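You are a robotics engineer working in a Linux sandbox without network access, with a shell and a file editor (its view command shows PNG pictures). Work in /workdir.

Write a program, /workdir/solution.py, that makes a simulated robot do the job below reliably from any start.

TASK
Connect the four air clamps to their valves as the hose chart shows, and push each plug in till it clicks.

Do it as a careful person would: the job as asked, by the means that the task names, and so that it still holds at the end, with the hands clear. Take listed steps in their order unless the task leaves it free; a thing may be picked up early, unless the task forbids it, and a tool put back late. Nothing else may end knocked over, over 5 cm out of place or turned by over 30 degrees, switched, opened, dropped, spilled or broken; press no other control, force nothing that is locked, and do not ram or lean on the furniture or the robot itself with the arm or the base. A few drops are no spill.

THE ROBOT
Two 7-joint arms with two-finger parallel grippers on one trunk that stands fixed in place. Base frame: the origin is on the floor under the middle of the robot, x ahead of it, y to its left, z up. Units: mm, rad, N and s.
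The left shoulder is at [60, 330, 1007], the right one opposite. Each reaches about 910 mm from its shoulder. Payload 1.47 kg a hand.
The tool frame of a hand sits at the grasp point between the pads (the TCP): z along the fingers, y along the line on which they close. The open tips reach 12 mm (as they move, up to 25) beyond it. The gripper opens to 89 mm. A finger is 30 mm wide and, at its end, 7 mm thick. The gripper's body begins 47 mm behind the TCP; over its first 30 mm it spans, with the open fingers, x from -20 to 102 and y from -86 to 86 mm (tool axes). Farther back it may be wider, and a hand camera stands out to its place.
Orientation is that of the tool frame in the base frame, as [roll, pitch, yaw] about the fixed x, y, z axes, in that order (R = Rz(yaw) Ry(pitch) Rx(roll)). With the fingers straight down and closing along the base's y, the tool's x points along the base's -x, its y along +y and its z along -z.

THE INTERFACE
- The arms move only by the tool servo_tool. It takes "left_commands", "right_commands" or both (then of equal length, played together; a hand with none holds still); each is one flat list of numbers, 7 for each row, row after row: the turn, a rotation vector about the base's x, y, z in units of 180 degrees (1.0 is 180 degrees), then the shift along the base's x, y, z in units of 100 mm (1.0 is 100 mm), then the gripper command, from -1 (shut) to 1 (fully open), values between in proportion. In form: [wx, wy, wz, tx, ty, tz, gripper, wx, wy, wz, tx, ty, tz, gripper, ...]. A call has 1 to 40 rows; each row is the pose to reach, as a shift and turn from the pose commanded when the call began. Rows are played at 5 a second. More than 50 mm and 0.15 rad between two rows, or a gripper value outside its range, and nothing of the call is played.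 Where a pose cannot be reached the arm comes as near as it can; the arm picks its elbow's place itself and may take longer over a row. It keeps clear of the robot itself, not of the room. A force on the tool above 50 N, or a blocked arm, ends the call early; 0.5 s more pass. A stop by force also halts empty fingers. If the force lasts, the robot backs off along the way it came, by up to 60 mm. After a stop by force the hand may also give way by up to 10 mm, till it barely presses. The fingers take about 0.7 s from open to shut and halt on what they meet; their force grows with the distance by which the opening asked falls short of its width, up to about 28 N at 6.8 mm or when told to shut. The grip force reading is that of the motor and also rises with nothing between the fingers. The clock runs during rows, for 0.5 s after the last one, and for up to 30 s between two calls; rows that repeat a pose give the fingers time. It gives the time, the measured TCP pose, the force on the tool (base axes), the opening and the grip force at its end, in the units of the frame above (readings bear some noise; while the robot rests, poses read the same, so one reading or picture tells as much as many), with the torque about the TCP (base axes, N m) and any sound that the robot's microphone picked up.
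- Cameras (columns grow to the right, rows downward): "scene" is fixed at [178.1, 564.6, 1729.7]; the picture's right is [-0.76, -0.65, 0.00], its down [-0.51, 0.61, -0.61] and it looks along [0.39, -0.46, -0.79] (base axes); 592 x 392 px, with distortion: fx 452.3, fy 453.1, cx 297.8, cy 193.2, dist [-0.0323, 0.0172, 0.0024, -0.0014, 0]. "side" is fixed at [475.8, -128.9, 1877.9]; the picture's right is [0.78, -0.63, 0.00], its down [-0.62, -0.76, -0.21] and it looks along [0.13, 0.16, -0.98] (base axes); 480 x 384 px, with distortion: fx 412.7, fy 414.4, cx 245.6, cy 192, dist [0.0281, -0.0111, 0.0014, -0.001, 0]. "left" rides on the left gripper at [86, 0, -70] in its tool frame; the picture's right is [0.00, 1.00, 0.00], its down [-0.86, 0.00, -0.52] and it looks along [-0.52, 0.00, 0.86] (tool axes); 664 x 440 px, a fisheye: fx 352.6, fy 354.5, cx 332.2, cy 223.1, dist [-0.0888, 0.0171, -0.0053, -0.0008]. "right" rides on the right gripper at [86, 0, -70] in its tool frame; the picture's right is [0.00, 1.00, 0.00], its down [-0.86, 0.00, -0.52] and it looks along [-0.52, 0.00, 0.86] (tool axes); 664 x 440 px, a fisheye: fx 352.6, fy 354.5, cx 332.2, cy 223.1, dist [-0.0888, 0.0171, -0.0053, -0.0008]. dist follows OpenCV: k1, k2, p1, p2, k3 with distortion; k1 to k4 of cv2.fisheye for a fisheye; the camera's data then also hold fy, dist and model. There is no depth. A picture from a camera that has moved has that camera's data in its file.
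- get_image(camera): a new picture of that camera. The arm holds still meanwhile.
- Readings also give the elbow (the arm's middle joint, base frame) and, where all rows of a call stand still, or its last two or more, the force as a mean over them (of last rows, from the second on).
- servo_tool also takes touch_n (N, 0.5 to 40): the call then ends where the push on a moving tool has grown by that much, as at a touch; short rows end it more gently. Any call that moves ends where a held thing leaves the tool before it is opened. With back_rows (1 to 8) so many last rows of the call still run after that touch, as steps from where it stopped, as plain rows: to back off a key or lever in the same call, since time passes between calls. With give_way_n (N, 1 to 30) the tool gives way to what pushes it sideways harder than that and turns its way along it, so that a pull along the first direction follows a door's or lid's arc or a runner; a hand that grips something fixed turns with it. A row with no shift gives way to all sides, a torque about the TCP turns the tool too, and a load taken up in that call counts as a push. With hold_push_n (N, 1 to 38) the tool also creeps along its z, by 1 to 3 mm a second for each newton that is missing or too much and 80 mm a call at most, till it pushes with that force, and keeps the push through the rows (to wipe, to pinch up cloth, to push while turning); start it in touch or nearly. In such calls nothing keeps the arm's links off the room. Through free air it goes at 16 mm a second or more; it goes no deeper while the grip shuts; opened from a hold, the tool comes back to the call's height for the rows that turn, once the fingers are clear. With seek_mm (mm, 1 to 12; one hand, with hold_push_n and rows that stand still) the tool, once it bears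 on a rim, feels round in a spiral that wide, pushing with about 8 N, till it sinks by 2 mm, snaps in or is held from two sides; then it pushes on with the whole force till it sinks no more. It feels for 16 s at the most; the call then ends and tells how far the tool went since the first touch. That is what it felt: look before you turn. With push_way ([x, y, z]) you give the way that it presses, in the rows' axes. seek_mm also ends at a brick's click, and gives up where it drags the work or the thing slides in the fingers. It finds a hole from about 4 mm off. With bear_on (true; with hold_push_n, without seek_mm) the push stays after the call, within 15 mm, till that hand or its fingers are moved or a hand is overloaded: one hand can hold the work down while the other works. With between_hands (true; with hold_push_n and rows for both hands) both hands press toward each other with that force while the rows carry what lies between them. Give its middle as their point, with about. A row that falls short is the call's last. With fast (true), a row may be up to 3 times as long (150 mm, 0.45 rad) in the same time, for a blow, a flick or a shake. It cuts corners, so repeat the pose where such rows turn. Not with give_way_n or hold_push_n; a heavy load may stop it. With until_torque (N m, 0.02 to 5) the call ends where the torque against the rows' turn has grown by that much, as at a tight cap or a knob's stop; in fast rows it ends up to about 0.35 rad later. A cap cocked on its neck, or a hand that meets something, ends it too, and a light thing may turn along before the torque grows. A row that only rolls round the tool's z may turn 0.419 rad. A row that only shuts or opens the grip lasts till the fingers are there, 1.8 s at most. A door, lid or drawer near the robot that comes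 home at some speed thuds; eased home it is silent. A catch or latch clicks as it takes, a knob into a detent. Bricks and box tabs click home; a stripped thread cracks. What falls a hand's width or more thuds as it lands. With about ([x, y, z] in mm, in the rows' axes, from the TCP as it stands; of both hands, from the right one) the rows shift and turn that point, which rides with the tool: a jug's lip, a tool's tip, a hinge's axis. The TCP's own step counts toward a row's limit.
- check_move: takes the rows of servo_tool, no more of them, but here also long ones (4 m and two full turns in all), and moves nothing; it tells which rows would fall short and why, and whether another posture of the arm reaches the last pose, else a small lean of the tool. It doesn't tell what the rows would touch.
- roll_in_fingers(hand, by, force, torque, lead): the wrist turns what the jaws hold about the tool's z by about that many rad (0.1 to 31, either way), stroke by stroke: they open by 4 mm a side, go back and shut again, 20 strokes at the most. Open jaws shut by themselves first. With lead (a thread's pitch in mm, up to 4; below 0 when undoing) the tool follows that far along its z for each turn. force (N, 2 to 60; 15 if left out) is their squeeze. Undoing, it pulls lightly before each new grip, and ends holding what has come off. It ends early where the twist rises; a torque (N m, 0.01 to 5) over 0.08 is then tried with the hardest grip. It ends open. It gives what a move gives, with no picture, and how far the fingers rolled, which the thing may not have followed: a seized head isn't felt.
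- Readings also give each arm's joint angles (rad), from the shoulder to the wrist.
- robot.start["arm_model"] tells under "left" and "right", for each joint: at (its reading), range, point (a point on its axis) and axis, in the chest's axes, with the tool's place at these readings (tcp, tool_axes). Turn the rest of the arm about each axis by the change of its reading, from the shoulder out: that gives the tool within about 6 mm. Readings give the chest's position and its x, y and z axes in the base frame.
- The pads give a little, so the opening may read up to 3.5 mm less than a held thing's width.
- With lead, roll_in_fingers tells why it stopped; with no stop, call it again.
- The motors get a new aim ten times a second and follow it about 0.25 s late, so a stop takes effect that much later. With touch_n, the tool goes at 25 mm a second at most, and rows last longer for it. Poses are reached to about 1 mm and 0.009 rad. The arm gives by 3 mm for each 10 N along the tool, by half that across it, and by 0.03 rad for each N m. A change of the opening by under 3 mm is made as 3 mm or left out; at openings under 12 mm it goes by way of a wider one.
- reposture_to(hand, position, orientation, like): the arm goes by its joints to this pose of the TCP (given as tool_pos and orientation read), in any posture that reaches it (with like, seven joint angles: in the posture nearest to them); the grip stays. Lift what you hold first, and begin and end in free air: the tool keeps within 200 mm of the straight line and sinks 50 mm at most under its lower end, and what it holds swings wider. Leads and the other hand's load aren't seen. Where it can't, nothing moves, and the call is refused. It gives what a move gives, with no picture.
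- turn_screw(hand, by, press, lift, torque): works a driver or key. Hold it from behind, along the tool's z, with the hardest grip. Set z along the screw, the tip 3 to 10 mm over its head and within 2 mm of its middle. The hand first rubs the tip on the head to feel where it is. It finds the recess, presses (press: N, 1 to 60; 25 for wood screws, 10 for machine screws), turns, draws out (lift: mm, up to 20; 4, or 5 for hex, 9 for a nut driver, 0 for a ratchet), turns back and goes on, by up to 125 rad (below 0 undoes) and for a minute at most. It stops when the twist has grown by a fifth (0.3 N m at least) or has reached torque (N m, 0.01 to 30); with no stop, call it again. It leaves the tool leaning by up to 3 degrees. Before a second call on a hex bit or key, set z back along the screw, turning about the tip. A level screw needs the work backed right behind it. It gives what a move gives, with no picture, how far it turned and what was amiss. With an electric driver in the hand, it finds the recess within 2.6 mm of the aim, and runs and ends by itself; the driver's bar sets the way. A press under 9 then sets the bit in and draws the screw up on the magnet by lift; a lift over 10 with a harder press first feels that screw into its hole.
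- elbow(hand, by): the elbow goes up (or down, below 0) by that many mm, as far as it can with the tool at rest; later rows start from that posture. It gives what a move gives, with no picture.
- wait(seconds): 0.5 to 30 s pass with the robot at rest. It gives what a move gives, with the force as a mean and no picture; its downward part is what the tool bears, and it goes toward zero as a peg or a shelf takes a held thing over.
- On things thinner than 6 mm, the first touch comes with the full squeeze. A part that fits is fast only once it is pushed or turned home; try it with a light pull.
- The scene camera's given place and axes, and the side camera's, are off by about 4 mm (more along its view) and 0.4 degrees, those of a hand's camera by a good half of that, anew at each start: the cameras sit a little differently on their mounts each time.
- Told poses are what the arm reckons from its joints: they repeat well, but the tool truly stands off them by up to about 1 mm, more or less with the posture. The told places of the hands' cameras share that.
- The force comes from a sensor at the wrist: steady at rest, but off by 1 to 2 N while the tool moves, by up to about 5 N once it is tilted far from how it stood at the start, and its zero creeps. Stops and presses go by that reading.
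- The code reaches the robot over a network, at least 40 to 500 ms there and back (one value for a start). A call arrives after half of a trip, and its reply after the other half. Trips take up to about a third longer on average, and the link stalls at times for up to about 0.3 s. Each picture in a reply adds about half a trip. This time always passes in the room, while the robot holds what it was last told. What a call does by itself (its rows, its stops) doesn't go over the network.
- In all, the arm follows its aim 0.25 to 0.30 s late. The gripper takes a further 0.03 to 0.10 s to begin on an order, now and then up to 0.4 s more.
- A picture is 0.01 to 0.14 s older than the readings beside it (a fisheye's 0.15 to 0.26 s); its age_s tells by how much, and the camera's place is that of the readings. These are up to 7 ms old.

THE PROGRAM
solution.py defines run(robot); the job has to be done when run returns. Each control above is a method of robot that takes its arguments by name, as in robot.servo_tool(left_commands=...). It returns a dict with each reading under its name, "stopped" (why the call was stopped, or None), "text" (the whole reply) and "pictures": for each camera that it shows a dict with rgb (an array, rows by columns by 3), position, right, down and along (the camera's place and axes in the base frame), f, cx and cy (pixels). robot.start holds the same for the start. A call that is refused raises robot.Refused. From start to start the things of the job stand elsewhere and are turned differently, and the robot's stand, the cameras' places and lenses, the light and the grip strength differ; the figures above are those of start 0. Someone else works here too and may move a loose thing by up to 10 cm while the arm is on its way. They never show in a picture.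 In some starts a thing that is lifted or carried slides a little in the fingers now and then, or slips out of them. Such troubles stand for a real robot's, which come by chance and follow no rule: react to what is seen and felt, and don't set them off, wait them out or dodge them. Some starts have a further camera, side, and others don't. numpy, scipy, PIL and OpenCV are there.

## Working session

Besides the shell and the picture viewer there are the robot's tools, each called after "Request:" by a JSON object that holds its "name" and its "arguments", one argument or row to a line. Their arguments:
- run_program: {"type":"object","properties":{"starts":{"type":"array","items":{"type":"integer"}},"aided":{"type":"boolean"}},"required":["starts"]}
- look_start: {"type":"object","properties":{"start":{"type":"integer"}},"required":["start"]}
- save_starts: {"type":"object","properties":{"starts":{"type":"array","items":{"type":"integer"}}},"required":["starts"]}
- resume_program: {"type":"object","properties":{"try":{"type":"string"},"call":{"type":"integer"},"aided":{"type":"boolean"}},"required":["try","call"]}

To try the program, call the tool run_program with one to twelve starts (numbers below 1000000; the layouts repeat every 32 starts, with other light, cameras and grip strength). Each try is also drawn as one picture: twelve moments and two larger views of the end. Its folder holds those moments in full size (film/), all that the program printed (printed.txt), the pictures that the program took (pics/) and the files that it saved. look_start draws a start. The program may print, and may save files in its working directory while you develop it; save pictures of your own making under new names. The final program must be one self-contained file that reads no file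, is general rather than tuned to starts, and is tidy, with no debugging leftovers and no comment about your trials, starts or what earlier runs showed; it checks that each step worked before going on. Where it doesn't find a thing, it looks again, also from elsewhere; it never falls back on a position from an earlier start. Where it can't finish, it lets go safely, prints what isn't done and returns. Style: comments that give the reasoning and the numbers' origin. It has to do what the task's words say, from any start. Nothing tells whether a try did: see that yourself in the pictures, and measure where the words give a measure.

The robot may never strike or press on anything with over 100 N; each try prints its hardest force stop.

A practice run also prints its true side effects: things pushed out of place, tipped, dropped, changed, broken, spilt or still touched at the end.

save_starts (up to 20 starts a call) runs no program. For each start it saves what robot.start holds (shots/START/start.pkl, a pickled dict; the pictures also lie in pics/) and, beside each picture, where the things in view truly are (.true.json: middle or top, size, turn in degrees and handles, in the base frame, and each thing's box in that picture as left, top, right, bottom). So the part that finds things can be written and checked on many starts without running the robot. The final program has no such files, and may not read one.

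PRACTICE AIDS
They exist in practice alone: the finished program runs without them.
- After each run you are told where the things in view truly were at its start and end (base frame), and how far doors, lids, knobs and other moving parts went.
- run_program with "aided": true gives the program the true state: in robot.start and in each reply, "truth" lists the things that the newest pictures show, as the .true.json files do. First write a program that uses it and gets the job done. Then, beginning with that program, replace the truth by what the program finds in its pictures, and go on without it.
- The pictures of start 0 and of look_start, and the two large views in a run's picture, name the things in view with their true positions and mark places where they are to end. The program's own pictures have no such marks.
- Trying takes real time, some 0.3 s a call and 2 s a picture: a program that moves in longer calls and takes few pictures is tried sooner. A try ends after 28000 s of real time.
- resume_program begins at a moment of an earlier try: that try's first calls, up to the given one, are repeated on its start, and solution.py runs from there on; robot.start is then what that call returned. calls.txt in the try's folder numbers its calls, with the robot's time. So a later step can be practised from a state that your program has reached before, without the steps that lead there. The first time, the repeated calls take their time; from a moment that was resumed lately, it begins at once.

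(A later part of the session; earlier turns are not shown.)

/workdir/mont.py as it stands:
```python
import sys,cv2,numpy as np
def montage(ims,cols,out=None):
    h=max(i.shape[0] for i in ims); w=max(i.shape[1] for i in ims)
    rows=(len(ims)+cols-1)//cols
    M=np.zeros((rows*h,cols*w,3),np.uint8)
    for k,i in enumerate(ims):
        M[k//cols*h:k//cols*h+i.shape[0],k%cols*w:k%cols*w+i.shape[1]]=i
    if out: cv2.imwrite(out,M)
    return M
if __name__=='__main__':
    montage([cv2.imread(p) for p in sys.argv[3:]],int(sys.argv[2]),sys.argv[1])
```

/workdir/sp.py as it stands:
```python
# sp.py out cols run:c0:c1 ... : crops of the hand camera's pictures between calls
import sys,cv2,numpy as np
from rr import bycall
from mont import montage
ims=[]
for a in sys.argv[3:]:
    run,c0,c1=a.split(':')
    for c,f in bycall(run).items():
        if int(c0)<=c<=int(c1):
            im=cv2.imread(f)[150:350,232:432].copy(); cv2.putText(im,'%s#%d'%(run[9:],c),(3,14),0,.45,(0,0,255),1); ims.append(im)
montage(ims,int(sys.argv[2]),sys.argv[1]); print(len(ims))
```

Request:
{"name": "run_program", "arguments": {
  "starts": [64,65,66,67,68,69,70,71,72,73,74,75]
}}

```text
start 64: the program ran to its end; ended at 1422 s after 926 calls; force stops 0; side effects: none; picture: runs/028_start64/film.png
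truly, at the start (base frame, mm): blue hose middle [618.0, 442.0, 743.0]; blue hose plug middle [582.0, 342.0, 746.0], turned 105.0 degrees; blue hose plug middle [548.0, 360.0, 746.0], turned 52.0 degrees; yellow hose middle [549.0, -259.0, 743.0]; yellow hose plug middle [571.0, -154.0, 746.0], turned 88.0 degrees; yellow hose plug middle [533.0, -153.0, 746.0], turned 88.0 degrees; blue hose middle [664.0, -245.0, 743.0]; blue hose plug middle [660.0, -138.0, 746.0], turned 102.0 degrees; blue hose plug middle [623.0, -146.0, 746.0], turned 102.0 degrees; yellow hose middle [721.0, 461.0, 744.0]; yellow hose plug middle [724.0, 357.0, 746.0], turned -84.0 degrees; yellow hose plug middle [683.0, 364.0, 746.0], turned -109.0 degrees; blue hose middle [836.0, 311.0, 743.0]; blue hose plug middle [817.0, 205.0, 746.0], turned 3.0 degrees; blue hose plug middle [781.0, 219.0, 746.0], turned 41.0 degrees; yellow hose middle [833.0, -189.0, 743.0]
truly, at the end (base frame, mm): blue hose middle [697.0, 145.0, 824.0]; blue hose plug middle [624.0, 218.0, 806.0], turned -176.0 degrees; blue hose plug middle [710.0, 58.0, 808.0], turned 153.0 degrees; yellow hose middle [702.0, 10.0, 814.0]; yellow hose plug middle [625.0, -58.0, 807.0], turned -11.0 degrees; yellow hose plug middle [712.0, 101.0, 806.0], turned 54.0 degrees; blue hose middle [696.0, 52.0, 812.0]; blue hose plug middle [624.0, -22.0, 806.0], turned -9.0 degrees; blue hose plug middle [712.0, 138.0, 807.0], turned 53.0 degrees; yellow hose middle [700.0, 108.0, 842.0]; yellow hose plug middle [712.0, 21.0, 806.0], turned -49.0 degrees; yellow hose plug middle [624.0, 181.0, 807.0], turned 6.0 degrees; blue hose middle [682.0, 170.0, 899.0]; blue hose plug middle [625.0, 138.0, 806.0], turned -40.0 degrees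; blue hose plug middle [712.0, 218.0, 806.0], turned 13.0 degrees; yellow hose middle [705.0, 24.0, 851.0]
end t=1422 real=1800 calls=926

start 65: the program ran to its end; ended at 2018 s after 1405 calls; force stops 0; side effects: none; picture: runs/028_start65/film.png
truly, at the start (base frame, mm): blue hose middle [573.0, 264.0, 743.0]; blue hose plug middle [569.0, 157.0, 746.0], turned 78.0 degrees; blue hose plug middle [532.0, 165.0, 746.0], turned 78.0 degrees; yellow hose middle [608.0, -430.0, 743.0]; yellow hose plug middle [610.0, -323.0, 746.0], turned 99.0 degrees; yellow hose plug middle [572.0, -329.0, 746.0], turned 99.0 degrees; blue hose middle [730.0, -320.0, 746.0]; blue hose plug middle [806.0, -245.0, 746.0], turned 47.0 degrees; blue hose plug middle [768.0, -242.0, 746.0], turned 160.0 degrees; yellow hose middle [696.0, 273.0, 743.0]; yellow hose plug middle [699.0, 166.0, 746.0], turned 81.0 degrees; yellow hose plug middle [661.0, 172.0, 746.0], turned 81.0 degrees; blue hose middle [761.0, 257.0, 743.0]; blue hose plug middle [770.0, 150.0, 746.0], turned 85.0 degrees; blue hose plug middle [732.0, 153.0, 746.0], turned 84.0 degrees; yellow hose middle [745.0, -435.0, 743.0]
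truly, at the end (base frame, mm): blue hose middle [686.0, -29.0, 816.0]; blue hose plug middle [624.0, 68.0, 807.0], turned -148.0 degrees; blue hose plug middle [712.0, -93.0, 806.0], turned -25.0 degrees; yellow hose middle [684.0, -132.0, 814.0]; yellow hose plug middle [624.0, -209.0, 807.0], turned -5.0 degrees; yellow hose plug middle [712.0, -48.0, 807.0], turned 39.0 degrees; blue hose middle [701.0, -125.0, 832.0]; blue hose plug middle [712.0, -12.0, 807.0], turned -96.0 degrees; blue hose plug middle [624.0, -172.0, 806.0], turned -36.0 degrees; yellow hose middle [676.0, -58.0, 810.0]; yellow hose plug middle [624.0, 32.0, 806.0], turned -166.0 degrees; yellow hose plug middle [712.0, -128.0, 807.0], turned -168.0 degrees; blue hose middle [666.0, 65.0, 885.0]; blue hose plug middle [625.0, -12.0, 806.0], turned -87.0 degrees; blue hose plug middle [711.0, 68.0, 806.0], turned -146.0 degrees; yellow hose middle [695.0, -137.0, 879.0]
trying again: the fingers shut to 9.7 mm, which is not the plug alone
trying again: the fingers shut to 2.8 mm, which is not the plug alone
trying again: the fingers shut to 0.0 mm, which is not the plug alone
end t=2018 real=2608 calls=1405

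start 66: the program ran to its end; ended at 2024 s after 1506 calls; force stops 0; side effects: none; picture: runs/028_start66/film.png
truly, at the start (base frame, mm): blue hose middle [591.0, 296.0, 743.0]; blue hose plug middle [580.0, 192.0, 746.0], turned -107.0 degrees; blue hose plug middle [557.0, 194.0, 746.0], turned 36.0 degrees; yellow hose middle [593.0, -431.0, 743.0]; yellow hose plug middle [595.0, -324.0, 746.0], turned 88.0 degrees; yellow hose plug middle [560.0, -329.0, 746.0], turned 84.0 degrees; blue hose middle [641.0, -443.0, 744.0]; blue hose plug middle [692.0, -353.0, 746.0], turned 161.0 degrees; blue hose plug middle [661.0, -334.0, 746.0], turned 163.0 degrees; yellow hose middle [625.0, 258.0, 744.0]; yellow hose plug middle [672.0, 161.0, 746.0], turned 170.0 degrees; yellow hose plug middle [634.0, 153.0, 746.0], turned -170.0 degrees; blue hose middle [781.0, 166.0, 744.0]; blue hose plug middle [834.0, 77.0, 746.0], turned 88.0 degrees; blue hose plug middle [799.0, 61.0, 746.0], turned 141.0 degrees; yellow hose middle [740.0, -390.0, 743.0]
truly, at the end (base frame, mm): blue hose middle [677.0, -40.0, 814.0]; blue hose plug middle [625.0, 68.0, 806.0], turned -146.0 degrees; blue hose plug middle [712.0, -92.0, 806.0], turned 33.0 degrees; yellow hose middle [708.0, -134.0, 818.0]; yellow hose plug middle [625.0, -208.0, 807.0], turned -4.0 degrees; yellow hose plug middle [712.0, -48.0, 806.0], turned 54.0 degrees; blue hose middle [667.0, -96.0, 799.0]; blue hose plug middle [624.0, -173.0, 807.0], turned -4.0 degrees; blue hose plug middle [712.0, -12.0, 806.0], turned 9.0 degrees; yellow hose middle [698.0, -46.0, 817.0]; yellow hose plug middle [625.0, 32.0, 806.0], turned -175.0 degrees; yellow hose plug middle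 [712.0, -129.0, 806.0], turned 126.0 degrees; blue hose middle [709.0, -3.0, 834.0]; blue hose plug middle [712.0, 68.0, 806.0], turned -171.0 degrees; blue hose plug middle [625.0, -13.0, 806.0], turned 134.0 degrees; yellow hose middle [698.0, -140.0, 883.0]
trying again: the fingers shut to 11.9 mm, which is not one hose
trying again: the fingers shut to 0.0 mm, which is not the plug alone
trying again: the left arm fell short of a pose (None)
trying again: the fingers shut to 0.0 mm, which is not the plug alone
end t=2024 real=2640 calls=1506

start 67: the program ran to its end; ended at 1923 s after 1110 calls; force stops 1, the hardest at 50 N; side effects: none; picture: runs/028_start67/film.png
truly, at the start (base frame, mm): blue hose middle [580.0, 359.0, 743.0]; blue hose plug middle [589.0, 252.0, 746.0], turned 85.0 degrees; blue hose plug middle [551.0, 256.0, 746.0], turned 84.0 degrees; yellow hose middle [560.0, -381.0, 743.0]; yellow hose plug middle [617.0, -290.0, 746.0], turned 68.0 degrees; yellow hose plug middle [581.0, -276.0, 746.0], turned 68.0 degrees; blue hose middle [705.0, -355.0, 743.0]; blue hose plug middle [701.0, -248.0, 746.0], turned 102.0 degrees; blue hose plug middle [664.0, -256.0, 746.0], turned 102.0 degrees; yellow hose middle [653.0, 314.0, 743.0]; yellow hose plug middle [686.0, 212.0, 746.0], turned 97.0 degrees; yellow hose plug middle [648.0, 207.0, 746.0], turned 97.0 degrees; blue hose middle [787.0, 343.0, 743.0]; blue hose plug middle [778.0, 237.0, 746.0], turned -106.0 degrees; blue hose plug middle [738.0, 246.0, 746.0], turned 2.0 degrees; yellow hose middle [764.0, -397.0, 743.0]
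truly, at the end (base frame, mm): blue hose middle [698.0, 44.0, 811.0]; blue hose plug middle [624.0, 117.0, 807.0], turned -176.0 degrees; blue hose plug middle [712.0, -42.0, 806.0], turned 127.0 degrees; yellow hose middle [691.0, -89.0, 813.0]; yellow hose plug middle [624.0, -158.0, 807.0], turned -9.0 degrees; yellow hose plug middle [712.0, 2.0, 806.0], turned 48.0 degrees; blue hose middle [704.0, -48.0, 839.0]; blue hose plug middle [624.0, -122.0, 807.0], turned -8.0 degrees; blue hose plug middle [712.0, 38.0, 806.0], turned 53.0 degrees; yellow hose middle [699.0, 12.0, 813.0]; yellow hose plug middle [624.0, 82.0, 807.0], turned -174.0 degrees; yellow hose plug middle [712.0, -78.0, 807.0], turned 126.0 degrees; blue hose middle [671.0, 82.0, 900.0]; blue hose plug middle [625.0, 38.0, 806.0], turned -57.0 degrees; blue hose plug middle [712.0, 118.0, 806.0], turned 7.0 degrees; yellow hose middle [694.0, -85.0, 878.0]
trying again: the right arm fell short of a pose (stopped in row 3 (right hand): the force on the tool passed its limit at 50 N (the readings are from after the stop); the commanded pose is now the measured one)
trying again: the fingers shut to 0.0 mm, which is not the plug alone
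end t=1923 real=2162 calls=1110

start 68: the program ran to its end; ended at 1286 s after 925 calls; force stops 0; side effects: none; picture: runs/028_start68/film.png
truly, at the start (base frame, mm): blue hose middle [637.0, 323.0, 744.0]; blue hose plug middle [627.0, 216.0, 746.0], turned -116.0 degrees; blue hose plug middle [590.0, 225.0, 746.0], turned 157.0 degrees; yellow hose middle [628.0, -360.0, 743.0]; yellow hose plug middle [620.0, -254.0, 746.0], turned 104.0 degrees; yellow hose plug middle [583.0, -263.0, 746.0], turned 104.0 degrees; blue hose middle [779.0, -241.0, 746.0]; blue hose plug middle [820.0, -144.0, 746.0], turned 98.0 degrees; blue hose plug middle [783.0, -135.0, 746.0], turned 74.0 degrees; yellow hose middle [663.0, 328.0, 743.0]; yellow hose plug middle [705.0, 227.0, 746.0], turned 26.0 degrees; yellow hose plug middle [667.0, 223.0, 746.0], turned 24.0 degrees; blue hose middle [768.0, 326.0, 743.0]; blue hose plug middle [780.0, 220.0, 746.0], turned 86.0 degrees; blue hose plug middle [742.0, 222.0, 746.0], turned 86.0 degrees; yellow hose middle [741.0, -407.0, 743.0]
truly, at the end (base frame, mm): blue hose middle [697.0, 43.0, 811.0]; blue hose plug middle [624.0, 118.0, 806.0], turned -173.0 degrees; blue hose plug middle [712.0, -42.0, 806.0], turned 131.0 degrees; yellow hose middle [692.0, -87.0, 819.0]; yellow hose plug middle [624.0, -159.0, 807.0], turned -6.0 degrees; yellow hose plug middle [711.0, 2.0, 807.0], turned 26.0 degrees; blue hose middle [700.0, -60.0, 817.0]; blue hose plug middle [712.0, 38.0, 807.0], turned -154.0 degrees; blue hose plug middle [624.0, -122.0, 807.0], turned 172.0 degrees; yellow hose middle [699.0, 15.0, 822.0]; yellow hose plug middle [624.0, 82.0, 808.0], turned -172.0 degrees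; yellow hose plug middle [712.0, -78.0, 807.0], turned 134.0 degrees; blue hose middle [723.0, 63.0, 848.0]; blue hose plug middle [625.0, 38.0, 806.0], turned -113.0 degrees; blue hose plug middle [711.0, 118.0, 807.0], turned -174.0 degrees; yellow hose middle [718.0, -108.0, 872.0]
end t=1286 real=1619 calls=925

start 69: the program ran to its end; ended at 1240 s after 905 calls; force stops 0; side effects: none; picture: runs/028_start69/film.png
truly, at the start (base frame, mm): blue hose middle [610.0, 324.0, 743.0]; blue hose plug middle [617.0, 217.0, 746.0], turned 84.0 degrees; blue hose plug middle [580.0, 222.0, 746.0], turned 83.0 degrees; yellow hose middle [518.0, -333.0, 743.0]; yellow hose plug middle [558.0, -234.0, 746.0], turned 78.0 degrees; yellow hose plug middle [521.0, -226.0, 746.0], turned 78.0 degrees; blue hose middle [657.0, -397.0, 743.0]; blue hose plug middle [682.0, -294.0, 746.0], turned 87.0 degrees; blue hose plug middle [644.0, -291.0, 746.0], turned 86.0 degrees; yellow hose middle [755.0, 219.0, 743.0]; yellow hose plug middle [825.0, 138.0, 746.0], turned 101.0 degrees; yellow hose plug middle [792.0, 119.0, 746.0], turned 82.0 degrees; blue hose middle [717.0, 321.0, 744.0]; blue hose plug middle [756.0, 222.0, 746.0], turned -78.0 degrees; blue hose plug middle [723.0, 214.0, 746.0], turned -80.0 degrees; yellow hose middle [770.0, -346.0, 743.0]
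truly, at the end (base frame, mm): blue hose middle [674.0, 38.0, 824.0]; blue hose plug middle [624.0, 118.0, 807.0], turned -175.0 degrees; blue hose plug middle [712.0, -42.0, 806.0], turned 136.0 degrees; yellow hose middle [699.0, -86.0, 814.0]; yellow hose plug middle [624.0, -159.0, 807.0], turned -12.0 degrees; yellow hose plug middle [711.0, 2.0, 806.0], turned 48.0 degrees; blue hose middle [686.0, -49.0, 824.0]; blue hose plug middle [624.0, -123.0, 807.0], turned -6.0 degrees; blue hose plug middle [712.0, 38.0, 807.0], turned 36.0 degrees; yellow hose middle [707.0, 16.0, 813.0]; yellow hose plug middle [624.0, 82.0, 806.0], turned -173.0 degrees; yellow hose plug middle [712.0, -78.0, 806.0], turned 127.0 degrees; blue hose middle [686.0, 68.0, 897.0]; blue hose plug middle [625.0, 38.0, 806.0], turned -82.0 degrees; blue hose plug middle [712.0, 118.0, 806.0], turned 15.0 degrees; yellow hose middle [661.0, -172.0, 848.0]
end t=1240 real=1619 calls=905

start 70: the program ran to its end; ended at 1045 s after 681 calls; force stops 0; side effects: none; picture: runs/028_start70/film.png
truly, at the start (base frame, mm): blue hose middle [580.0, 416.0, 743.0]; blue hose plug middle [607.0, 312.0, 746.0], turned 94.0 degrees; blue hose plug middle [569.0, 309.0, 746.0], turned 94.0 degrees; yellow hose middle [614.0, -338.0, 744.0]; yellow hose plug middle [598.0, -235.0, 746.0], turned -166.0 degrees; yellow hose plug middle [562.0, -242.0, 746.0], turned 175.0 degrees; blue hose middle [674.0, -369.0, 745.0]; blue hose plug middle [688.0, -261.0, 746.0], turned -46.0 degrees; blue hose plug middle [666.0, -268.0, 746.0], turned -88.0 degrees; yellow hose middle [698.0, 351.0, 743.0]; yellow hose plug middle [694.0, 244.0, 746.0], turned 77.0 degrees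; yellow hose plug middle [657.0, 252.0, 746.0], turned 77.0 degrees; blue hose middle [865.0, 275.0, 743.0]; blue hose plug middle [850.0, 169.0, 746.0], turned 141.0 degrees; blue hose plug middle [814.0, 180.0, 746.0], turned 145.0 degrees; yellow hose middle [713.0, -357.0, 744.0]
truly, at the end (base frame, mm): blue hose middle [694.0, 93.0, 826.0]; blue hose plug middle [624.0, 168.0, 807.0], turned -176.0 degrees; blue hose plug middle [713.0, 8.0, 806.0], turned 155.0 degrees; yellow hose middle [704.0, -31.0, 813.0]; yellow hose plug middle [625.0, -108.0, 806.0], turned 24.0 degrees; yellow hose plug middle [712.0, 52.0, 806.0], turned 25.0 degrees; blue hose middle [575.0, -407.0, 744.0]; blue hose plug middle [671.0, -355.0, 747.0], turned -147.0 degrees; blue hose plug middle [653.0, -348.0, 746.0], turned 45.0 degrees; yellow hose middle [709.0, 66.0, 825.0]; yellow hose plug middle [624.0, 132.0, 806.0], turned -172.0 degrees; yellow hose plug middle [712.0, -28.0, 806.0], turned 128.0 degrees; blue hose middle [696.0, 164.0, 850.0]; blue hose plug middle [711.0, 168.0, 806.0], turned -177.0 degrees; blue hose plug middle [626.0, 88.0, 808.0], turned -24.0 degrees; yellow hose middle [679.0, -348.0, 752.0]
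trying again: the fingers shut to 0.8 mm, which is not one hose
trying again: the fingers shut to 0.0 mm, which is not one hose
trying again: no hose was found
trying again: no hose was found
trying again: the fingers shut to 0.0 mm, which is not one hose
not done, no plug in: clamp 2 yellow, clamp 3 blue, clamp 3 yellow, valve 1 yellow, valve 4 blue, valve 4 yellow
end t=1045 real=1262 calls=681

start 71: the program ran to its end; ended at 1599 s after 1165 calls; force stops 0; side effects: none; picture: runs/028_start71/film.png
truly, at the start (base frame, mm): blue hose middle [527.0, 230.0, 743.0]; blue hose plug middle [567.0, 130.0, 746.0], turned 102.0 degrees; blue hose plug middle [529.0, 122.0, 746.0], turned 101.0 degrees; yellow hose middle [604.0, -479.0, 745.0]; yellow hose plug middle [565.0, -377.0, 746.0], turned 30.0 degrees; yellow hose plug middle [551.0, -392.0, 746.0], turned 45.0 degrees; blue hose middle [646.0, -488.0, 743.0]; blue hose plug middle [675.0, -387.0, 746.0], turned 77.0 degrees; blue hose plug middle [646.0, -381.0, 746.0], turned 91.0 degrees; yellow hose middle [710.0, 254.0, 743.0]; yellow hose plug middle [704.0, 147.0, 746.0], turned 76.0 degrees; yellow hose plug middle [667.0, 155.0, 746.0], turned 76.0 degrees; blue hose middle [773.0, 209.0, 743.0]; blue hose plug middle [782.0, 102.0, 746.0], turned 84.0 degrees; blue hose plug middle [744.0, 106.0, 746.0], turned 84.0 degrees; yellow hose middle [705.0, -495.0, 743.0]
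truly, at the end (base frame, mm): blue hose middle [699.0, -50.0, 817.0]; blue hose plug middle [624.0, 18.0, 807.0], turned -176.0 degrees; blue hose plug middle [712.0, -142.0, 806.0], turned 127.0 degrees; yellow hose middle [690.0, -206.0, 895.0]; yellow hose plug middle [712.0, -258.0, 806.0], turned -10.0 degrees; yellow hose plug middle [625.0, -178.0, 806.0], turned 40.0 degrees; blue hose middle [706.0, -160.0, 808.0]; blue hose plug middle [625.0, -222.0, 806.0], turned -33.0 degrees; blue hose plug middle [712.0, -62.0, 806.0], turned -6.0 degrees; yellow hose middle [697.0, -85.0, 819.0]; yellow hose plug middle [625.0, -18.0, 807.0], turned -176.0 degrees; yellow hose plug middle [712.0, -178.0, 806.0], turned 128.0 degrees; blue hose middle [702.0, -34.0, 893.0]; blue hose plug middle [625.0, -62.0, 806.0], turned 6.0 degrees; blue hose plug middle [711.0, 18.0, 806.0], turned -168.0 degrees; yellow hose middle [694.0, -186.0, 819.0]
trying again: the fingers shut to 0.0 mm, which is not the plug alone
end t=1599 real=2068 calls=1165

start 72: the program ran to its end; ended at 1659 s after 1117 calls; force stops 0; side effects: none; picture: runs/028_start72/film.png
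truly, at the start (base frame, mm): blue hose middle [580.0, 370.0, 743.0]; blue hose plug middle [576.0, 263.0, 746.0], turned 85.0 degrees; blue hose plug middle [543.0, 271.0, 746.0], turned 76.0 degrees; yellow hose middle [487.0, -331.0, 741.0]; yellow hose plug middle [561.0, -253.0, 746.0], turned -26.0 degrees; yellow hose plug middle [529.0, -233.0, 746.0], turned -42.0 degrees; blue hose middle [605.0, -298.0, 743.0]; blue hose plug middle [624.0, -193.0, 746.0], turned 90.0 degrees; blue hose plug middle [586.0, -193.0, 746.0], turned 90.0 degrees; yellow hose middle [680.0, 393.0, 744.0]; yellow hose plug middle [701.0, 290.0, 746.0], turned -74.0 degrees; yellow hose plug middle [666.0, 291.0, 746.0], turned -120.0 degrees; blue hose middle [833.0, 289.0, 746.0]; blue hose plug middle [836.0, 182.0, 746.0], turned 92.0 degrees; blue hose plug middle [798.0, 190.0, 746.0], turned 73.0 degrees; yellow hose middle [774.0, -311.0, 744.0]
truly, at the end (base frame, mm): blue hose middle [703.0, 94.0, 810.0]; blue hose plug middle [625.0, 168.0, 806.0], turned -171.0 degrees; blue hose plug middle [712.0, 8.0, 806.0], turned 130.0 degrees; yellow hose middle [669.0, -21.0, 807.0]; yellow hose plug middle [624.0, -109.0, 807.0], turned 23.0 degrees; yellow hose plug middle [712.0, 52.0, 806.0], turned 25.0 degrees; blue hose middle [706.0, -15.0, 822.0]; blue hose plug middle [625.0, -73.0, 807.0], turned -34.0 degrees; blue hose plug middle [712.0, 87.0, 806.0], turned 25.0 degrees; yellow hose middle [707.0, 67.0, 813.0]; yellow hose plug middle [712.0, -28.0, 806.0], turned -53.0 degrees; yellow hose plug middle [625.0, 132.0, 806.0], turned 8.0 degrees; blue hose middle [698.0, 108.0, 884.0]; blue hose plug middle [626.0, 88.0, 806.0], turned -68.0 degrees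; blue hose plug middle [712.0, 168.0, 806.0], turned 4.0 degrees; yellow hose middle [704.0, -63.0, 860.0]
trying again: the plug did not go in
end t=1659 real=2105 calls=1117

start 73: the program ran to its end; ended at 1841 s after 1047 calls; force stops 0; side effects: none; picture: runs/028_start73/film.png
truly, at the start (base frame, mm): blue hose middle [624.0, 305.0, 743.0]; blue hose plug middle [623.0, 198.0, 746.0], turned 110.0 degrees; blue hose plug middle [586.0, 205.0, 746.0], turned 79.0 degrees; yellow hose middle [566.0, -338.0, 743.0]; yellow hose plug middle [625.0, -249.0, 746.0], turned 66.0 degrees; yellow hose plug middle [591.0, -233.0, 746.0], turned 66.0 degrees; blue hose middle [681.0, -363.0, 743.0]; blue hose plug middle [700.0, -258.0, 746.0], turned 98.0 degrees; blue hose plug middle [662.0, -258.0, 746.0], turned 75.0 degrees; yellow hose middle [663.0, 366.0, 744.0]; yellow hose plug middle [673.0, 260.0, 746.0], turned -121.0 degrees; yellow hose plug middle [644.0, 266.0, 746.0], turned -107.0 degrees; blue hose middle [737.0, 301.0, 743.0]; blue hose plug middle [769.0, 198.0, 746.0], turned 109.0 degrees; blue hose plug middle [731.0, 194.0, 746.0], turned 63.0 degrees; yellow hose middle [814.0, -280.0, 743.0]
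truly, at the end (base frame, mm): blue hose middle [691.0, 37.0, 818.0]; blue hose plug middle [624.0, 118.0, 806.0], turned -169.0 degrees; blue hose plug middle [711.0, -43.0, 807.0], turned 128.0 degrees; yellow hose middle [701.0, -87.0, 814.0]; yellow hose plug middle [624.0, -159.0, 807.0], turned -9.0 degrees; yellow hose plug middle [712.0, 2.0, 806.0], turned 51.0 degrees; blue hose middle [687.0, -50.0, 822.0]; blue hose plug middle [624.0, -123.0, 807.0], turned -10.0 degrees; blue hose plug middle [712.0, 38.0, 807.0], turned 53.0 degrees; yellow hose middle [705.0, 14.0, 811.0]; yellow hose plug middle [624.0, 81.0, 807.0], turned 9.0 degrees; yellow hose plug middle [712.0, -78.0, 807.0], turned 129.0 degrees; blue hose middle [708.0, 40.0, 855.0]; blue hose plug middle [712.0, 118.0, 806.0], turned -170.0 degrees; blue hose plug middle [625.0, 37.0, 806.0], turned 126.0 degrees; yellow hose middle [710.0, -77.0, 847.0]
trying again: the fingers shut to 0.0 mm, which is not the plug alone
end t=1841 real=2059 calls=1047

start 74: the program ran to its end; ended at 1051 s after 582 calls; force stops 0; side effects: none; picture: runs/028_start74/film.png
truly, at the start (base frame, mm): blue hose middle [559.0, 411.0, 743.0]; blue hose plug middle [616.0, 320.0, 746.0], turned 112.0 degrees; blue hose plug middle [581.0, 306.0, 746.0], turned 111.0 degrees; yellow hose middle [556.0, -306.0, 743.0]; yellow hose plug middle [571.0, -200.0, 746.0], turned 92.0 degrees; yellow hose plug middle [533.0, -201.0, 746.0], turned 92.0 degrees; blue hose middle [627.0, -286.0, 743.0]; blue hose plug middle [650.0, -181.0, 746.0], turned 88.0 degrees; blue hose plug middle [612.0, -180.0, 746.0], turned 88.0 degrees; yellow hose middle [743.0, 211.0, 749.0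]; yellow hose plug middle [831.0, 146.0, 746.0], turned -177.0 degrees; yellow hose plug middle [798.0, 127.0, 746.0], turned -157.0 degrees; blue hose middle [650.0, 352.0, 743.0]; blue hose plug middle [694.0, 253.0, 746.0], turned 87.0 degrees; blue hose plug middle [657.0, 244.0, 746.0], turned 103.0 degrees; yellow hose middle [688.0, -287.0, 743.0]
truly, at the end (base frame, mm): blue hose middle [559.0, 411.0, 743.0]; blue hose plug middle [616.0, 320.0, 746.0], turned 112.0 degrees; blue hose plug middle [581.0, 306.0, 746.0], turned 111.0 degrees; yellow hose middle [668.0, -184.0, 782.0]; yellow hose plug middle [625.0, -108.0, 806.0], turned -35.0 degrees; yellow hose plug middle [600.0, -316.0, 746.0], turned 150.0 degrees; blue hose middle [707.0, -7.0, 844.0]; blue hose plug middle [625.0, -72.0, 806.0], turned -7.0 degrees; blue hose plug middle [712.0, 88.0, 806.0], turned 51.0 degrees; yellow hose middle [743.0, 211.0, 749.0]; yellow hose plug middle [831.0, 146.0, 746.0], turned -177.0 degrees; yellow hose plug middle [798.0, 127.0, 746.0], turned -157.0 degrees; blue hose middle [650.0, 352.0, 743.0]; blue hose plug middle [694.0, 253.0, 746.0], turned 87.0 degrees; blue hose plug middle [657.0, 244.0, 746.0], turned 103.0 degrees; yellow hose middle [688.0, -287.0, 743.0]
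not done, no plug in: clamp 1 blue, clamp 1 yellow, clamp 2 blue, clamp 2 yellow, clamp 3 blue, clamp 3 yellow, valve 1 blue, valve 1 yellow, valve 2 yellow, valve 3 blue, valve 3 yellow, valve 4 blue, valve 4 yellow
end t=1051 real=1074 calls=582

start 75: the program ran to its end; ended at 1226 s after 778 calls; force stops 0; side effects: none; picture: runs/028_start75/film.png
truly, at the start (base frame, mm): blue hose middle [642.0, 199.0, 743.0]; blue hose plug middle [621.0, 94.0, 746.0], turned 69.0 degrees; blue hose plug middle [586.0, 108.0, 746.0], turned 68.0 degrees; yellow hose middle [608.0, -489.0, 744.0]; yellow hose plug middle [626.0, -387.0, 746.0], turned -56.0 degrees; yellow hose plug middle [589.0, -379.0, 746.0], turned 50.0 degrees; blue hose middle [660.0, -509.0, 745.0]; blue hose plug middle [701.0, -406.0, 746.0], turned 141.0 degrees; blue hose plug middle [662.0, -406.0, 746.0], turned -9.0 degrees; yellow hose middle [777.0, 88.0, 743.0]; yellow hose plug middle [822.0, -4.0, 746.0], turned 110.0 degrees; yellow hose plug middle [785.0, -15.0, 746.0], turned 32.0 degrees; blue hose middle [769.0, 279.0, 743.0]; blue hose plug middle [761.0, 172.0, 746.0], turned 91.0 degrees; blue hose plug middle [724.0, 181.0, 746.0], turned 75.0 degrees; yellow hose middle [747.0, -438.0, 744.0]
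truly, at the end (base frame, mm): blue hose middle [709.0, -47.0, 836.0]; blue hose plug middle [625.0, 17.0, 807.0], turned -171.0 degrees; blue hose plug middle [712.0, -142.0, 806.0], turned 127.0 degrees; yellow hose middle [608.0, -489.0, 744.0]; yellow hose plug middle [626.0, -387.0, 746.0], turned -56.0 degrees; yellow hose plug middle [589.0, -379.0, 746.0], turned 50.0 degrees; blue hose middle [660.0, -509.0, 745.0]; blue hose plug middle [701.0, -406.0, 746.0], turned 141.0 degrees; blue hose plug middle [662.0, -406.0, 746.0], turned -9.0 degrees; yellow hose middle [689.0, 52.0, 795.0]; yellow hose plug middle [625.0, -18.0, 806.0], turned 155.0 degrees; yellow hose plug middle [653.0, 133.0, 746.0], turned -54.0 degrees; blue hose middle [768.0, 279.0, 743.0]; blue hose plug middle [759.0, 173.0, 746.0], turned 153.0 degrees; blue hose plug middle [724.0, 181.0, 746.0], turned 136.0 degrees; yellow hose middle [747.0, -438.0, 744.0]
trying again: the plug did not go in
trying again: the plug did not go in
trying again: the plug did not go in
not done, no plug in: clamp 2 blue, clamp 2 yellow, clamp 3 blue, clamp 3 yellow, clamp 4 blue, clamp 4 yellow, valve 1 blue, valve 1 yellow, valve 2 blue, valve 2 yellow, valve 3 yellow, valve 4 blue, valve 4 yellow
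end t=1226 real=1400 calls=778
```

```bash
cd /workdir; cp solution.py old/sol_028.py; for r in 70 74 75 65 66; do echo "== $r"; python3 lg.py 028_start$r | cut -c1-130; done
```

```text
== 70

  65 #47 B r u127 >C4y/35 y(602,-245,110|0.76) 
 125 #88 F r >V2y/65 y(643,-252,-125|0.67) 
 185 #129 B r u143 >C4b/35 rg b(763,-185,81|0.68) 
 259 #183 F r fe=None UNPLUG [pop#188] >C4b/35 CHK(3,0.6)
 330 #228 F r >V2b/35 b(575,-318,-104|0.84) 
 401 #273 B l >C1y/35 rg y(697,254,-103|0.78) 
 473 #326 F l >V3y/35 rg y(676,333,104|0.71) 
 564 #386 B l >C1b/35 b(608,322,-88|0.88) 
 625 #426 F l >V3b/35 b(642,360,117|0.80) 
 699 #471 B l u132 b(853,179,-106|0.81) V1b@97- TOW
 730 #487 B l u151 t13 >V1b/35 b(645,268,-120|0.80) 
 794 #530 F l u150 >C2b/55 b(621,274,128|0.73) 
 864 #572 B l y(670,274,111|0.73) V1y@97- TOW [thud#581]
 894 #588 B l y(663,332,150|0.84) V1y@97- TOW !shut 0.8 mm o
 915 #603 B l y(670,315,156|0.78) V1y@97- TOW !shut 0.0 mm o
 939 #620 B l !ose was found
 950 #630 B l u193 y(732,282,142|0.46) V1y@117- TOW
 985 #646 B l y(640,295,-153|0.82) V1y@97- TOW
1011 #662 B l !ose was found
1022 #671 B l y(673,321,-175|0.64) V1y@117- TOW !shut 0.0 mm o [thud#680]
== 74

  77 #47 B r >C4b/35 rg b(650,-190,88|0.79) 
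 169 #101 F r >V2b/65 2.8/-19 rg b(634,-237,-127|0.42) 
 264 #156 B r >C4y/35 rg y(572,-209,95|0.68) 
 354 #210 F r fe=None UNPLUG [pop#215] >C4y/35 CHK(3,0.6)
 442 #258 F r fe=None UNPLUG [pop#263] >C4y/35 CHK(3,0.7)
 528 #304 F r fe=None UNPLUG [pop#309] >C4y/35 CHK(3,0.6)
 616 #351 F r fe=None UNPLUG [pop#356] >C4y/35 CHK(3,0.6)
 705 #399 F r fe=None UNPLUG [pop#404] >C4y/35 CHK(3,0.6)
 793 #446 F r fe=None UNPLUG [pop#451] >C4y/35 CHK(3,0.6)
 880 #493 F r fe=None UNPLUG [pop#498] >C4y/35 CHK(3,0.6)
 968 #540 F r fe=None UNPLUG [pop#545] >C4y/35 CHK(3,0.6)
== 75

  78 #51 B l >C1b/35 b(625,103,-113|0.77) 
 148 #93 F l >V3b/65 b(650,210,112|0.80) 
 218 #134 B l y(818,5,-73|0.53) C1y@87- TOW
 249 #150 B l >C1y/35 rg y(607,113,-135|0.77) 
 340 #204 F l y(661,155,80|0.65) V3y- TOW
 375 #220 F l >V3y/65 3.3/-18 x x x x x x x x x x !plug did not go in
 603 #380 F l y(645,132,77|0.56) V3y- TOW
 639 #397 F l t17 >V3y/65 x rg 10.3/22 NOTHOME x x x x x x x x !plug did not go in
 865 #555 F l y(640,81,73|0.82) V3y- UNPLUG [pop#561] >C1y/35 CHK(3,-0.4)
 956 #606 F l y(664,156,152|0.84) V3y- TOW
 993 #622 F l y(667,154,155|0.63) V3y- TOW
1023 #638 F l t17 >V3y/65 x x x x x x x x x x !plug did not go in
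== 65

  74 #51 B l t6 >C1y/35 -5.0/8 rg y(701,176,-100|0.74) 
 152 #106 F l >V3y/65 x x x ?/10 rg 2.8/11 NOTHOME -8.9/2 rg !shut 9.7 mm t
 299 #216 F l >V3y/40 -6.0/7 rg y(667,196,74|0.69) 
 391 #278 B l >C1b/35 rg b(572,166,-104|0.88) 
 468 #334 F l >V3b/65 -1.2/4 rg -6.5/-0 rg NOTHOME -9.7/-31 1.1/3 rg 1.6/8 rg NOTHOME -4.2/-27 x x -11.9/-2 rg !shut 2.8 mm t
 704 #513 F l fe=None UNPLUG [pop#519] >C1b/35 CHK(3,0.6)
 778 #561 F l >V3b/65 -3.7/-25 b(650,261,152|0.76) 
 841 #602 B r >C4y/35 rg y(610,-334,100|0.83) 
 918 #658 F r >V2y/35 rg y(619,-373,-129|0.80) 
1011 #721 B r >C4b/35 rg b(765,-252,85|0.80) 
1086 #775 F r >V2b/35 x x x x -3.0/2 rg !shut 0.0 mm t
1220 #873 F r fe=None UNPLUG [pop#879] >C4b/35 CHK(7,-0.5)
1296 #921 F r >V2b/35 rg rg b(622,-407,-27|0.79) 
1397 #992 B r b(838,-328,93|0.87) V4b@-117- TOW
1430 #1008 B r >V4b/35 ?/12 rg b(774,-308,70|0.78) 
1515 #1069 F r >C3b/86 b(670,-327,-135|0.88) 
1573 #1107 B r >V4y/40 ?/12 rg y(722,-340,92|0.77) 
1655 #1164 F r >C3y/86 y(738,-375,-108|0.64) 
1719 #1204 B l y(912,190,-81|0.86) V1y@117- TOW
1746 #1220 B l >V1y/35 y(792,205,-64|0.82) 
1808 #1262 F l >C2y/86 y(661,199,136|0.73) 
1869 #1303 B l >V1b/35 ?/12 rg b(734,163,-95|0.81) 
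1946 #1358 F l >C2b/86 b(759,316,87|0.93)  CHK(16,0.4)
== 66

  64 #51 B l >C1y/35 rg y(670,172,-75|0.79) 
 137 #107 F l c0.41 y(630,251,115|0.89) V3y- TOW !shut 11.9 mm 
 163 #122 F l c0.71 y(622,243,119|0.81) V3y- TOW
 195 #139 F l >V3y/65 rg y(672,224,117|0.70) 
 269 #195 B l >C1b/35 rg b(634,242,-80|0.73) 
 338 #249 F l >V3b/65 -3.5/-25 ?/17 rg !shut 0.0 mm t
 394 #290 F l fe=None UNPLUG [pop#296] >C1b/35 CHK(3,0.5)
 463 #337 F l >V3b/65 x -11.2/4 rg [left the#383] !left arm fell short of a pose (None)
 535 #393 F l fe=None UNPLUG [pop#399] >C1b/35 CHK(3,0.4)
 605 #440 F l >V3b/65 x x x -1.9/12 NOTHOME -1.2/-3 rg !shut 0.0 mm t
 727 #538 F l fe=None UNPLUG [pop#544] >C1b/35 CHK(3,0.5)
 798 #586 F l >V3b/65 b(664,226,-153|0.81) 
 858 #628 B r >C4b/35 rg b(688,-364,75|0.72) 
 929 #683 F r t1 >V2b/35 b(586,-362,-134|0.81) 
 994 #726 B r >C4y/35 rg y(596,-336,97|0.74) 
1066 #782 F r >V2y/35 rg y(631,-384,-122|0.80) 
1160 #846 B r b(854,-285,108|0.86) V4b@-122- TOW
1190 #862 B r b(637,-336,126|0.75) V4b@-122- TOW
1213 #878 B r t2 >V4b/35 ?/-22 ?/12 rg b(782,-292,44|0.74) 
1289 #936 F r c1.00 b(490,-288,-177|0.46) C3b- TOW
1315 #952 F r >C3b/50 -7.0/7 rg b(627,-355,-146|0.86) 
1395 #1007 B r >V4y/40 ?/13 rg y(762,-297,84|0.73) 
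1468 #1064 F r >C3y/86 -2.2/8 rg rg NOTHOME -5.0/-25 x x x x rg -0.7/9 rg NOTHOME x -1.2/9 rg y(711,-385,-125|0.75) 
1727 #1287 B l >V1b/35 ?/12 rg b(830,87,-65|0.64) 
1800 #1344 F l t2 >C2b/86 b(701,257,122|0.72) 
1858 #1385 B l y(809,151,-88|0.66) V1y@92- TOW
1882 #1401 B l >V1y/35 ?/13 rg y(716,195,-46|0.71) 
1955 #1459 F l >C2y/86 y(733,245,109|0.78)  CHK(16,0.6)
```

```bash
cd /workdir; for r in 64 67 68 69 71 72 73; do echo "== $r"; python3 lg.py 028_start$r | grep "TOW\|UNPL\|!\| x\|NOTH\|\[" | cut -c1-130; done
```

```text
== 64
 760 #510 B l u196 b(820,216,-109|0.83) V1b@97- TOW
 792 #526 B l y(881,363,-75|0.77) V1y@117- TOW
1083 #709 B r u174 y(832,-92,102|0.80) V4y@-97- TOW
1108 #725 B r u148 y(779,-100,93|0.73) V4y@-97- TOW
== 67
 560 #329 F r b(645,-302,-121|0.73) V2b- TOW
 596 #345 F r b(676,-314,-110|0.78) V2b- TOW
1030 #593 F r b(735,-218,-92|0.86) C3b- TOW [force#596] !right arm fell short of a pose (stoppe
1396 #809 F l c0.99 y(639,322,100|0.38) C2y- TOW
1426 #825 F l t10 >C2y/86 -3.0/-25 x x x x rg !shut 0.0 mm t
1555 #903 F l fe=None UNPLUG [pop#909] >V1y/35 CHK(13,0.6)
1716 #993 B l c1.00 b(663,294,-68|0.61) V1b@92- TOW
== 68
 488 #358 B r b(817,-155,74|0.57) C4b@-87- TOW
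 667 #486 B r b(834,-280,87|0.86) V4b@-117- TOW
1033 #744 F l c1.00 y(481,182,-177|0.39) C2y- TOW
1059 #760 F l >C2y/86 x x y(636,267,157|0.70) 
== 69
 409 #302 F r b(642,-302,-124|0.77) V2b- TOW
 672 #490 B r b(853,-325,85|0.87) V4b@-122- TOW
 809 #590 B r y(761,-249,104|0.71) V4y@-97- TOW
 965 #700 B l y(847,263,-89|0.86) V1y@92- TOW
== 71
 412 #306 F r t6 >V2b/35 x -2.2/10 NOTHOME rg -7.5/7 rg NOTHOME x 1.8/9 rg !shut 0.0 mm t
 603 #458 F r fe=None UNPLUG [pop#464] >C4b/35 [thud#465] CHK(5,-0.4)
 919 #681 B r b(846,-398,83|0.83) V4b@-97- TOW
1083 #794 B r c0.96 y(570,-394,116|0.69) V4y@-102- TOW
1245 #909 B l y(851,128,-90|0.79) V1y@112- TOW
1270 #925 B l y(693,135,-124|0.80) V1y@112- TOW
1428 #1040 B l b(778,112,-94|0.71) V1b@92- TOW
== 72
 686 #455 B l b(837,192,-100|0.80) V1b@107- TOW
 809 #531 F l fe=None UNPLUG [pop#536] >V1y/35 x rg CHK(9,-0.7)
1072 #706 F l >C2b/86 x 0.3/11 NOTHOME b(714,356,118|0.69) 
1301 #861 B r >V4y/35 x ?/12 rg ?/14 rg NOTHOME 8.6/-10 x x x x x x x x !plug did not go in
== 73
 173 #105 F l c0.42 y(693,321,83|0.61) V3y- TOW
 588 #346 F r b(642,-303,-121|0.77) V2b- TOW
 624 #362 F r b(676,-316,-111|0.72) V2b- TOW
 955 #550 B r y(859,-193,108|0.72) V4y@-97- TOW
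 984 #566 B r >V4y/65 ?/11 rg [left the#599] !shut 0.0 mm t
1069 #609 B r b(857,-314,85|0.94) V4b@-122- TOW
1244 #709 B r y(771,-131,170|0.71) V4y@-97- TOW
1374 #782 F r y(752,-289,-160|0.59) C3y- TOW
1651 #941 B l y(854,144,-79|0.60) V1y@92- TOW
```

```bash
cd /workdir; python3 sp.py v/a.png 7 028_start65:112:212 028_start65:340:510 028_start66:255:290 028_start66:343:390 028_start66:446:535 028_start75:226:380 028_start75:403:550
```

```text
40
```

View /workdir/v/a.png

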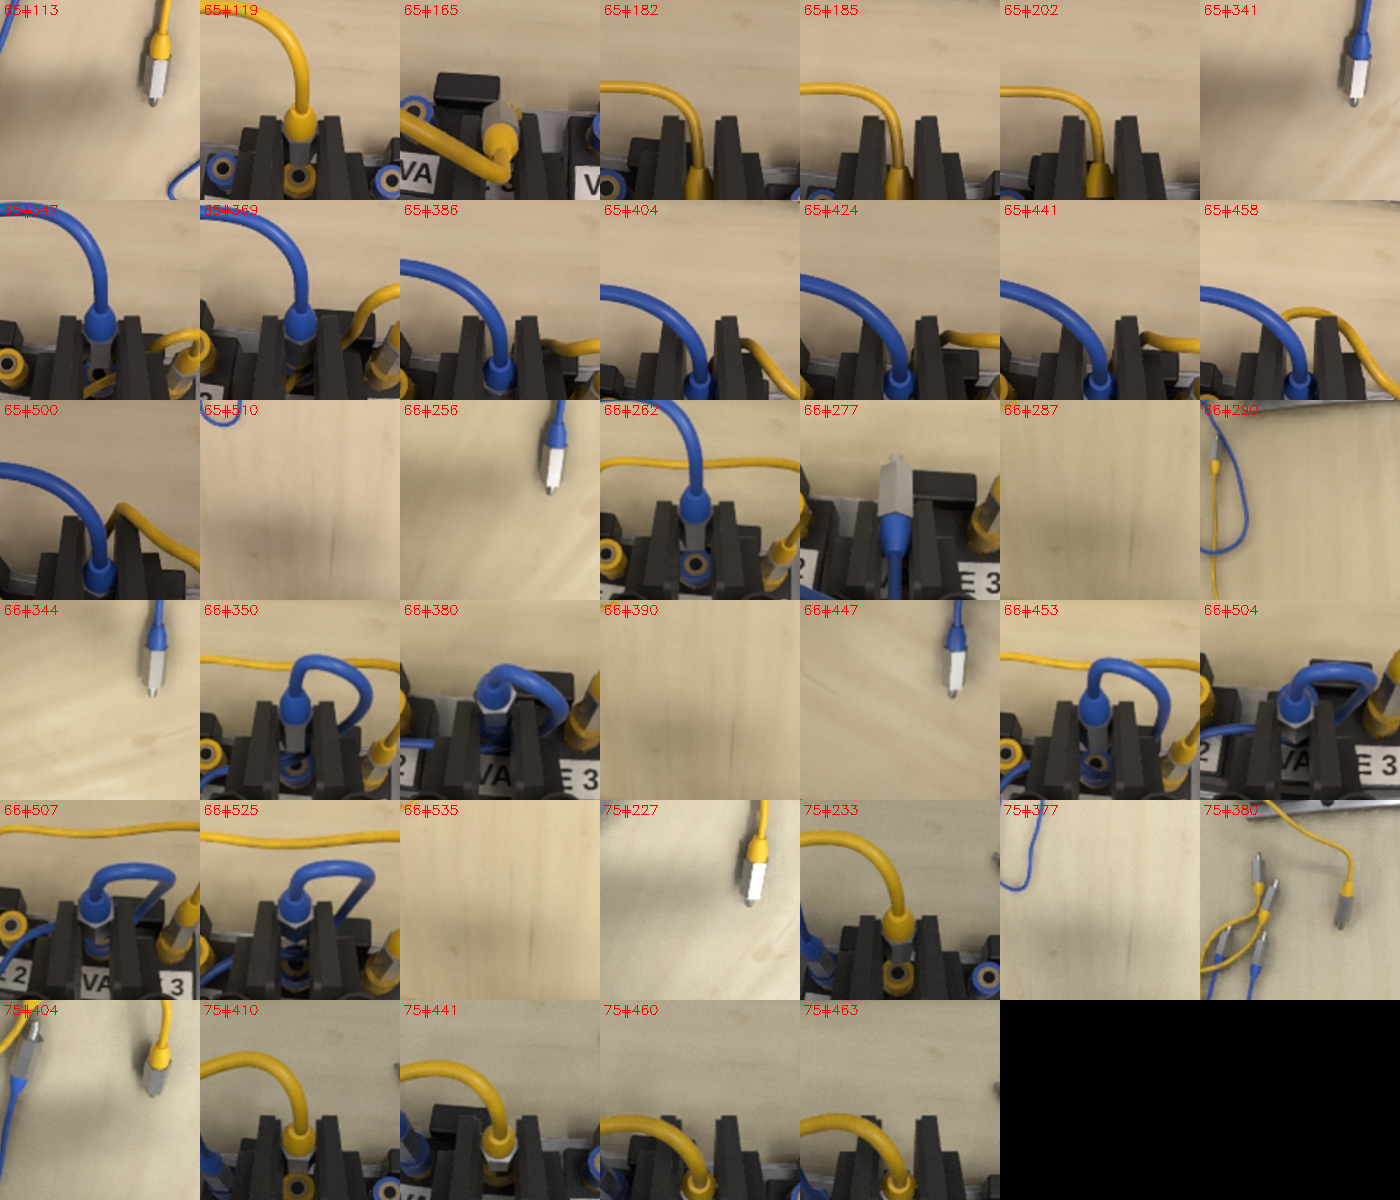

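```bash
cd /workdir; cat > fl.py <<'E'
import sys,re
# fl.py run c0 c1 : positions and forces between calls
run,c0,c1=sys.argv[1],int(sys.argv[2]),int(sys.argv[3]); out=[]
for l in open(f'runs/{run}/log.txt'):
    m=re.match(r' *([\d.]+) #(\d+) (.*)',l)
    if not m or not c0<=int(m[2])<=c1: continue
    r=m[3].strip()
    s=re.match(r'(\w+) \d+ \[(.*?)\] F \[(.*?)\] w (\S+) q \[.*?\](.*)',r)
    if s:
        p=[float(x) for x in s[2].split()]; f=[float(x) for x in s[3].split()]
        out.append('%s %.1f %.1f %.1f F%.0f,%.0f,%.0f w%s%s'%(m[2],*p,*f,s[4],s[5].strip()[:30] and ' '+s[5].strip()[:30]))
    elif not r.startswith(('plugs','< hoses','anchor','clutter')): out.append(r[:60])
print('\n'.join(out))
E
python3 fl.py 028_start66 257 277; python3 fl.py 028_start75 227 256
```

```text
257 642.2 263.0 780.1 F0,0,0 w20.5
258 641.8 263.5 769.7 F-0,0,0 w20.5
259 641.7 263.5 769.6 F-0,0,0 w12.7
< pick  = G[b(643,260,115|0.75) 65]
errand V3b front 185 slant 65
260 688.6 -94.1 845.2 F-0,0,-0 w12.7
< sight = -3.5/-25.4
263 688.8 -94.6 820.2 F-0,-0,-0 w12.7
264 689.0 -94.1 822.9 F0,0,-0 w12.7
265 688.2 -94.1 822.0 F0,-0,-0 w12.7
266 688.0 -94.0 820.0 F0,0,-0 w12.7
267 688.4 -94.1 819.6 F0,0,2 w12.7
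268 688.7 -92.8 815.2 F3,0,1 w12.7
269 688.0 -93.2 812.5 F2,0,2 w12.7
270 687.8 -93.2 812.5 F3,0,5 w12.7
271 687.6 -93.2 812.4 F1,1,8 w12.7
272 687.4 -93.4 812.2 F0,1,11 w12.7
< seat  = [ 0.2 -0.1 -0.4]
273 684.3 -94.5 810.5 F-5,2,15 w13.2
274 681.1 -93.9 800.6 F-6,1,10 w11.1
275 683.4 -94.3 802.4 F-3,-2,-0 w11.1
< sight = ?/16.7
> regrip
< inspect  = y(642,176,115|0.79)
228 640.5 179.9 781.3 F-0,0,-0 w20.1
229 640.8 179.9 770.3 F0,0,-0 w20.1
230 640.8 179.9 770.5 F0,0,0 w12.9
< pick  = G[y(642,176,115|0.79) 65]
errand V3y front 185 slant 65
231 687.5 -181.9 845.8 F-0,1,-0 w12.9
< sight = 3.3/-18.2
234 687.3 -182.0 828.5 F-0,0,-0 w12.9
235 687.3 -180.6 830.7 F-1,0,-1 w12.9
236 687.4 -181.4 829.3 F-0,1,-0 w12.9
237 688.2 -181.4 827.1 F-0,0,-0 w12.9
238 688.4 -181.2 825.0 F-0,1,-0 w12.9
239 688.4 -181.4 823.3 F-0,1,-1 w12.9
240 688.4 -181.5 821.7 F-0,1,-0 w12.9
241 688.0 -180.8 820.6 F-2,3,2 w11.6
242 688.2 -180.6 819.8 F1,1,4 w11.6
243 687.9 -180.4 818.8 F0,2,6 w11.6
244 687.8 -180.4 818.4 F2,1,8 w11.6
245 688.0 -180.6 817.5 F2,0,10 w11.6
246 687.9 -180.4 816.4 F0,1,13 w11.6
247 688.3 -180.2 816.7 F0,0,2 w11.6
248 688.2 -180.2 817.2 F0,-1,-4 w11.6
249 688.0 -180.3 817.6 F-2,2,3 w11.6
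250 688.1 -180.3 817.7 F0,-0,-1 w11.6
< seat  = None
251 688.5 -180.0 834.0 F0,1,-0 w11.6
252 683.4 -181.8 831.6 F-0,1,-0 w11.6
253 683.4 -181.5 828.9 F-0,1,-0 w11.6
254 683.4 -181.2 826.7 F-0,1,-0 w11.6
255 683.6 -181.2 824.7 F-0,1,-0 w11.6
256 683.4 -181.4 823.5 F-0,1,-0 w11.2
```

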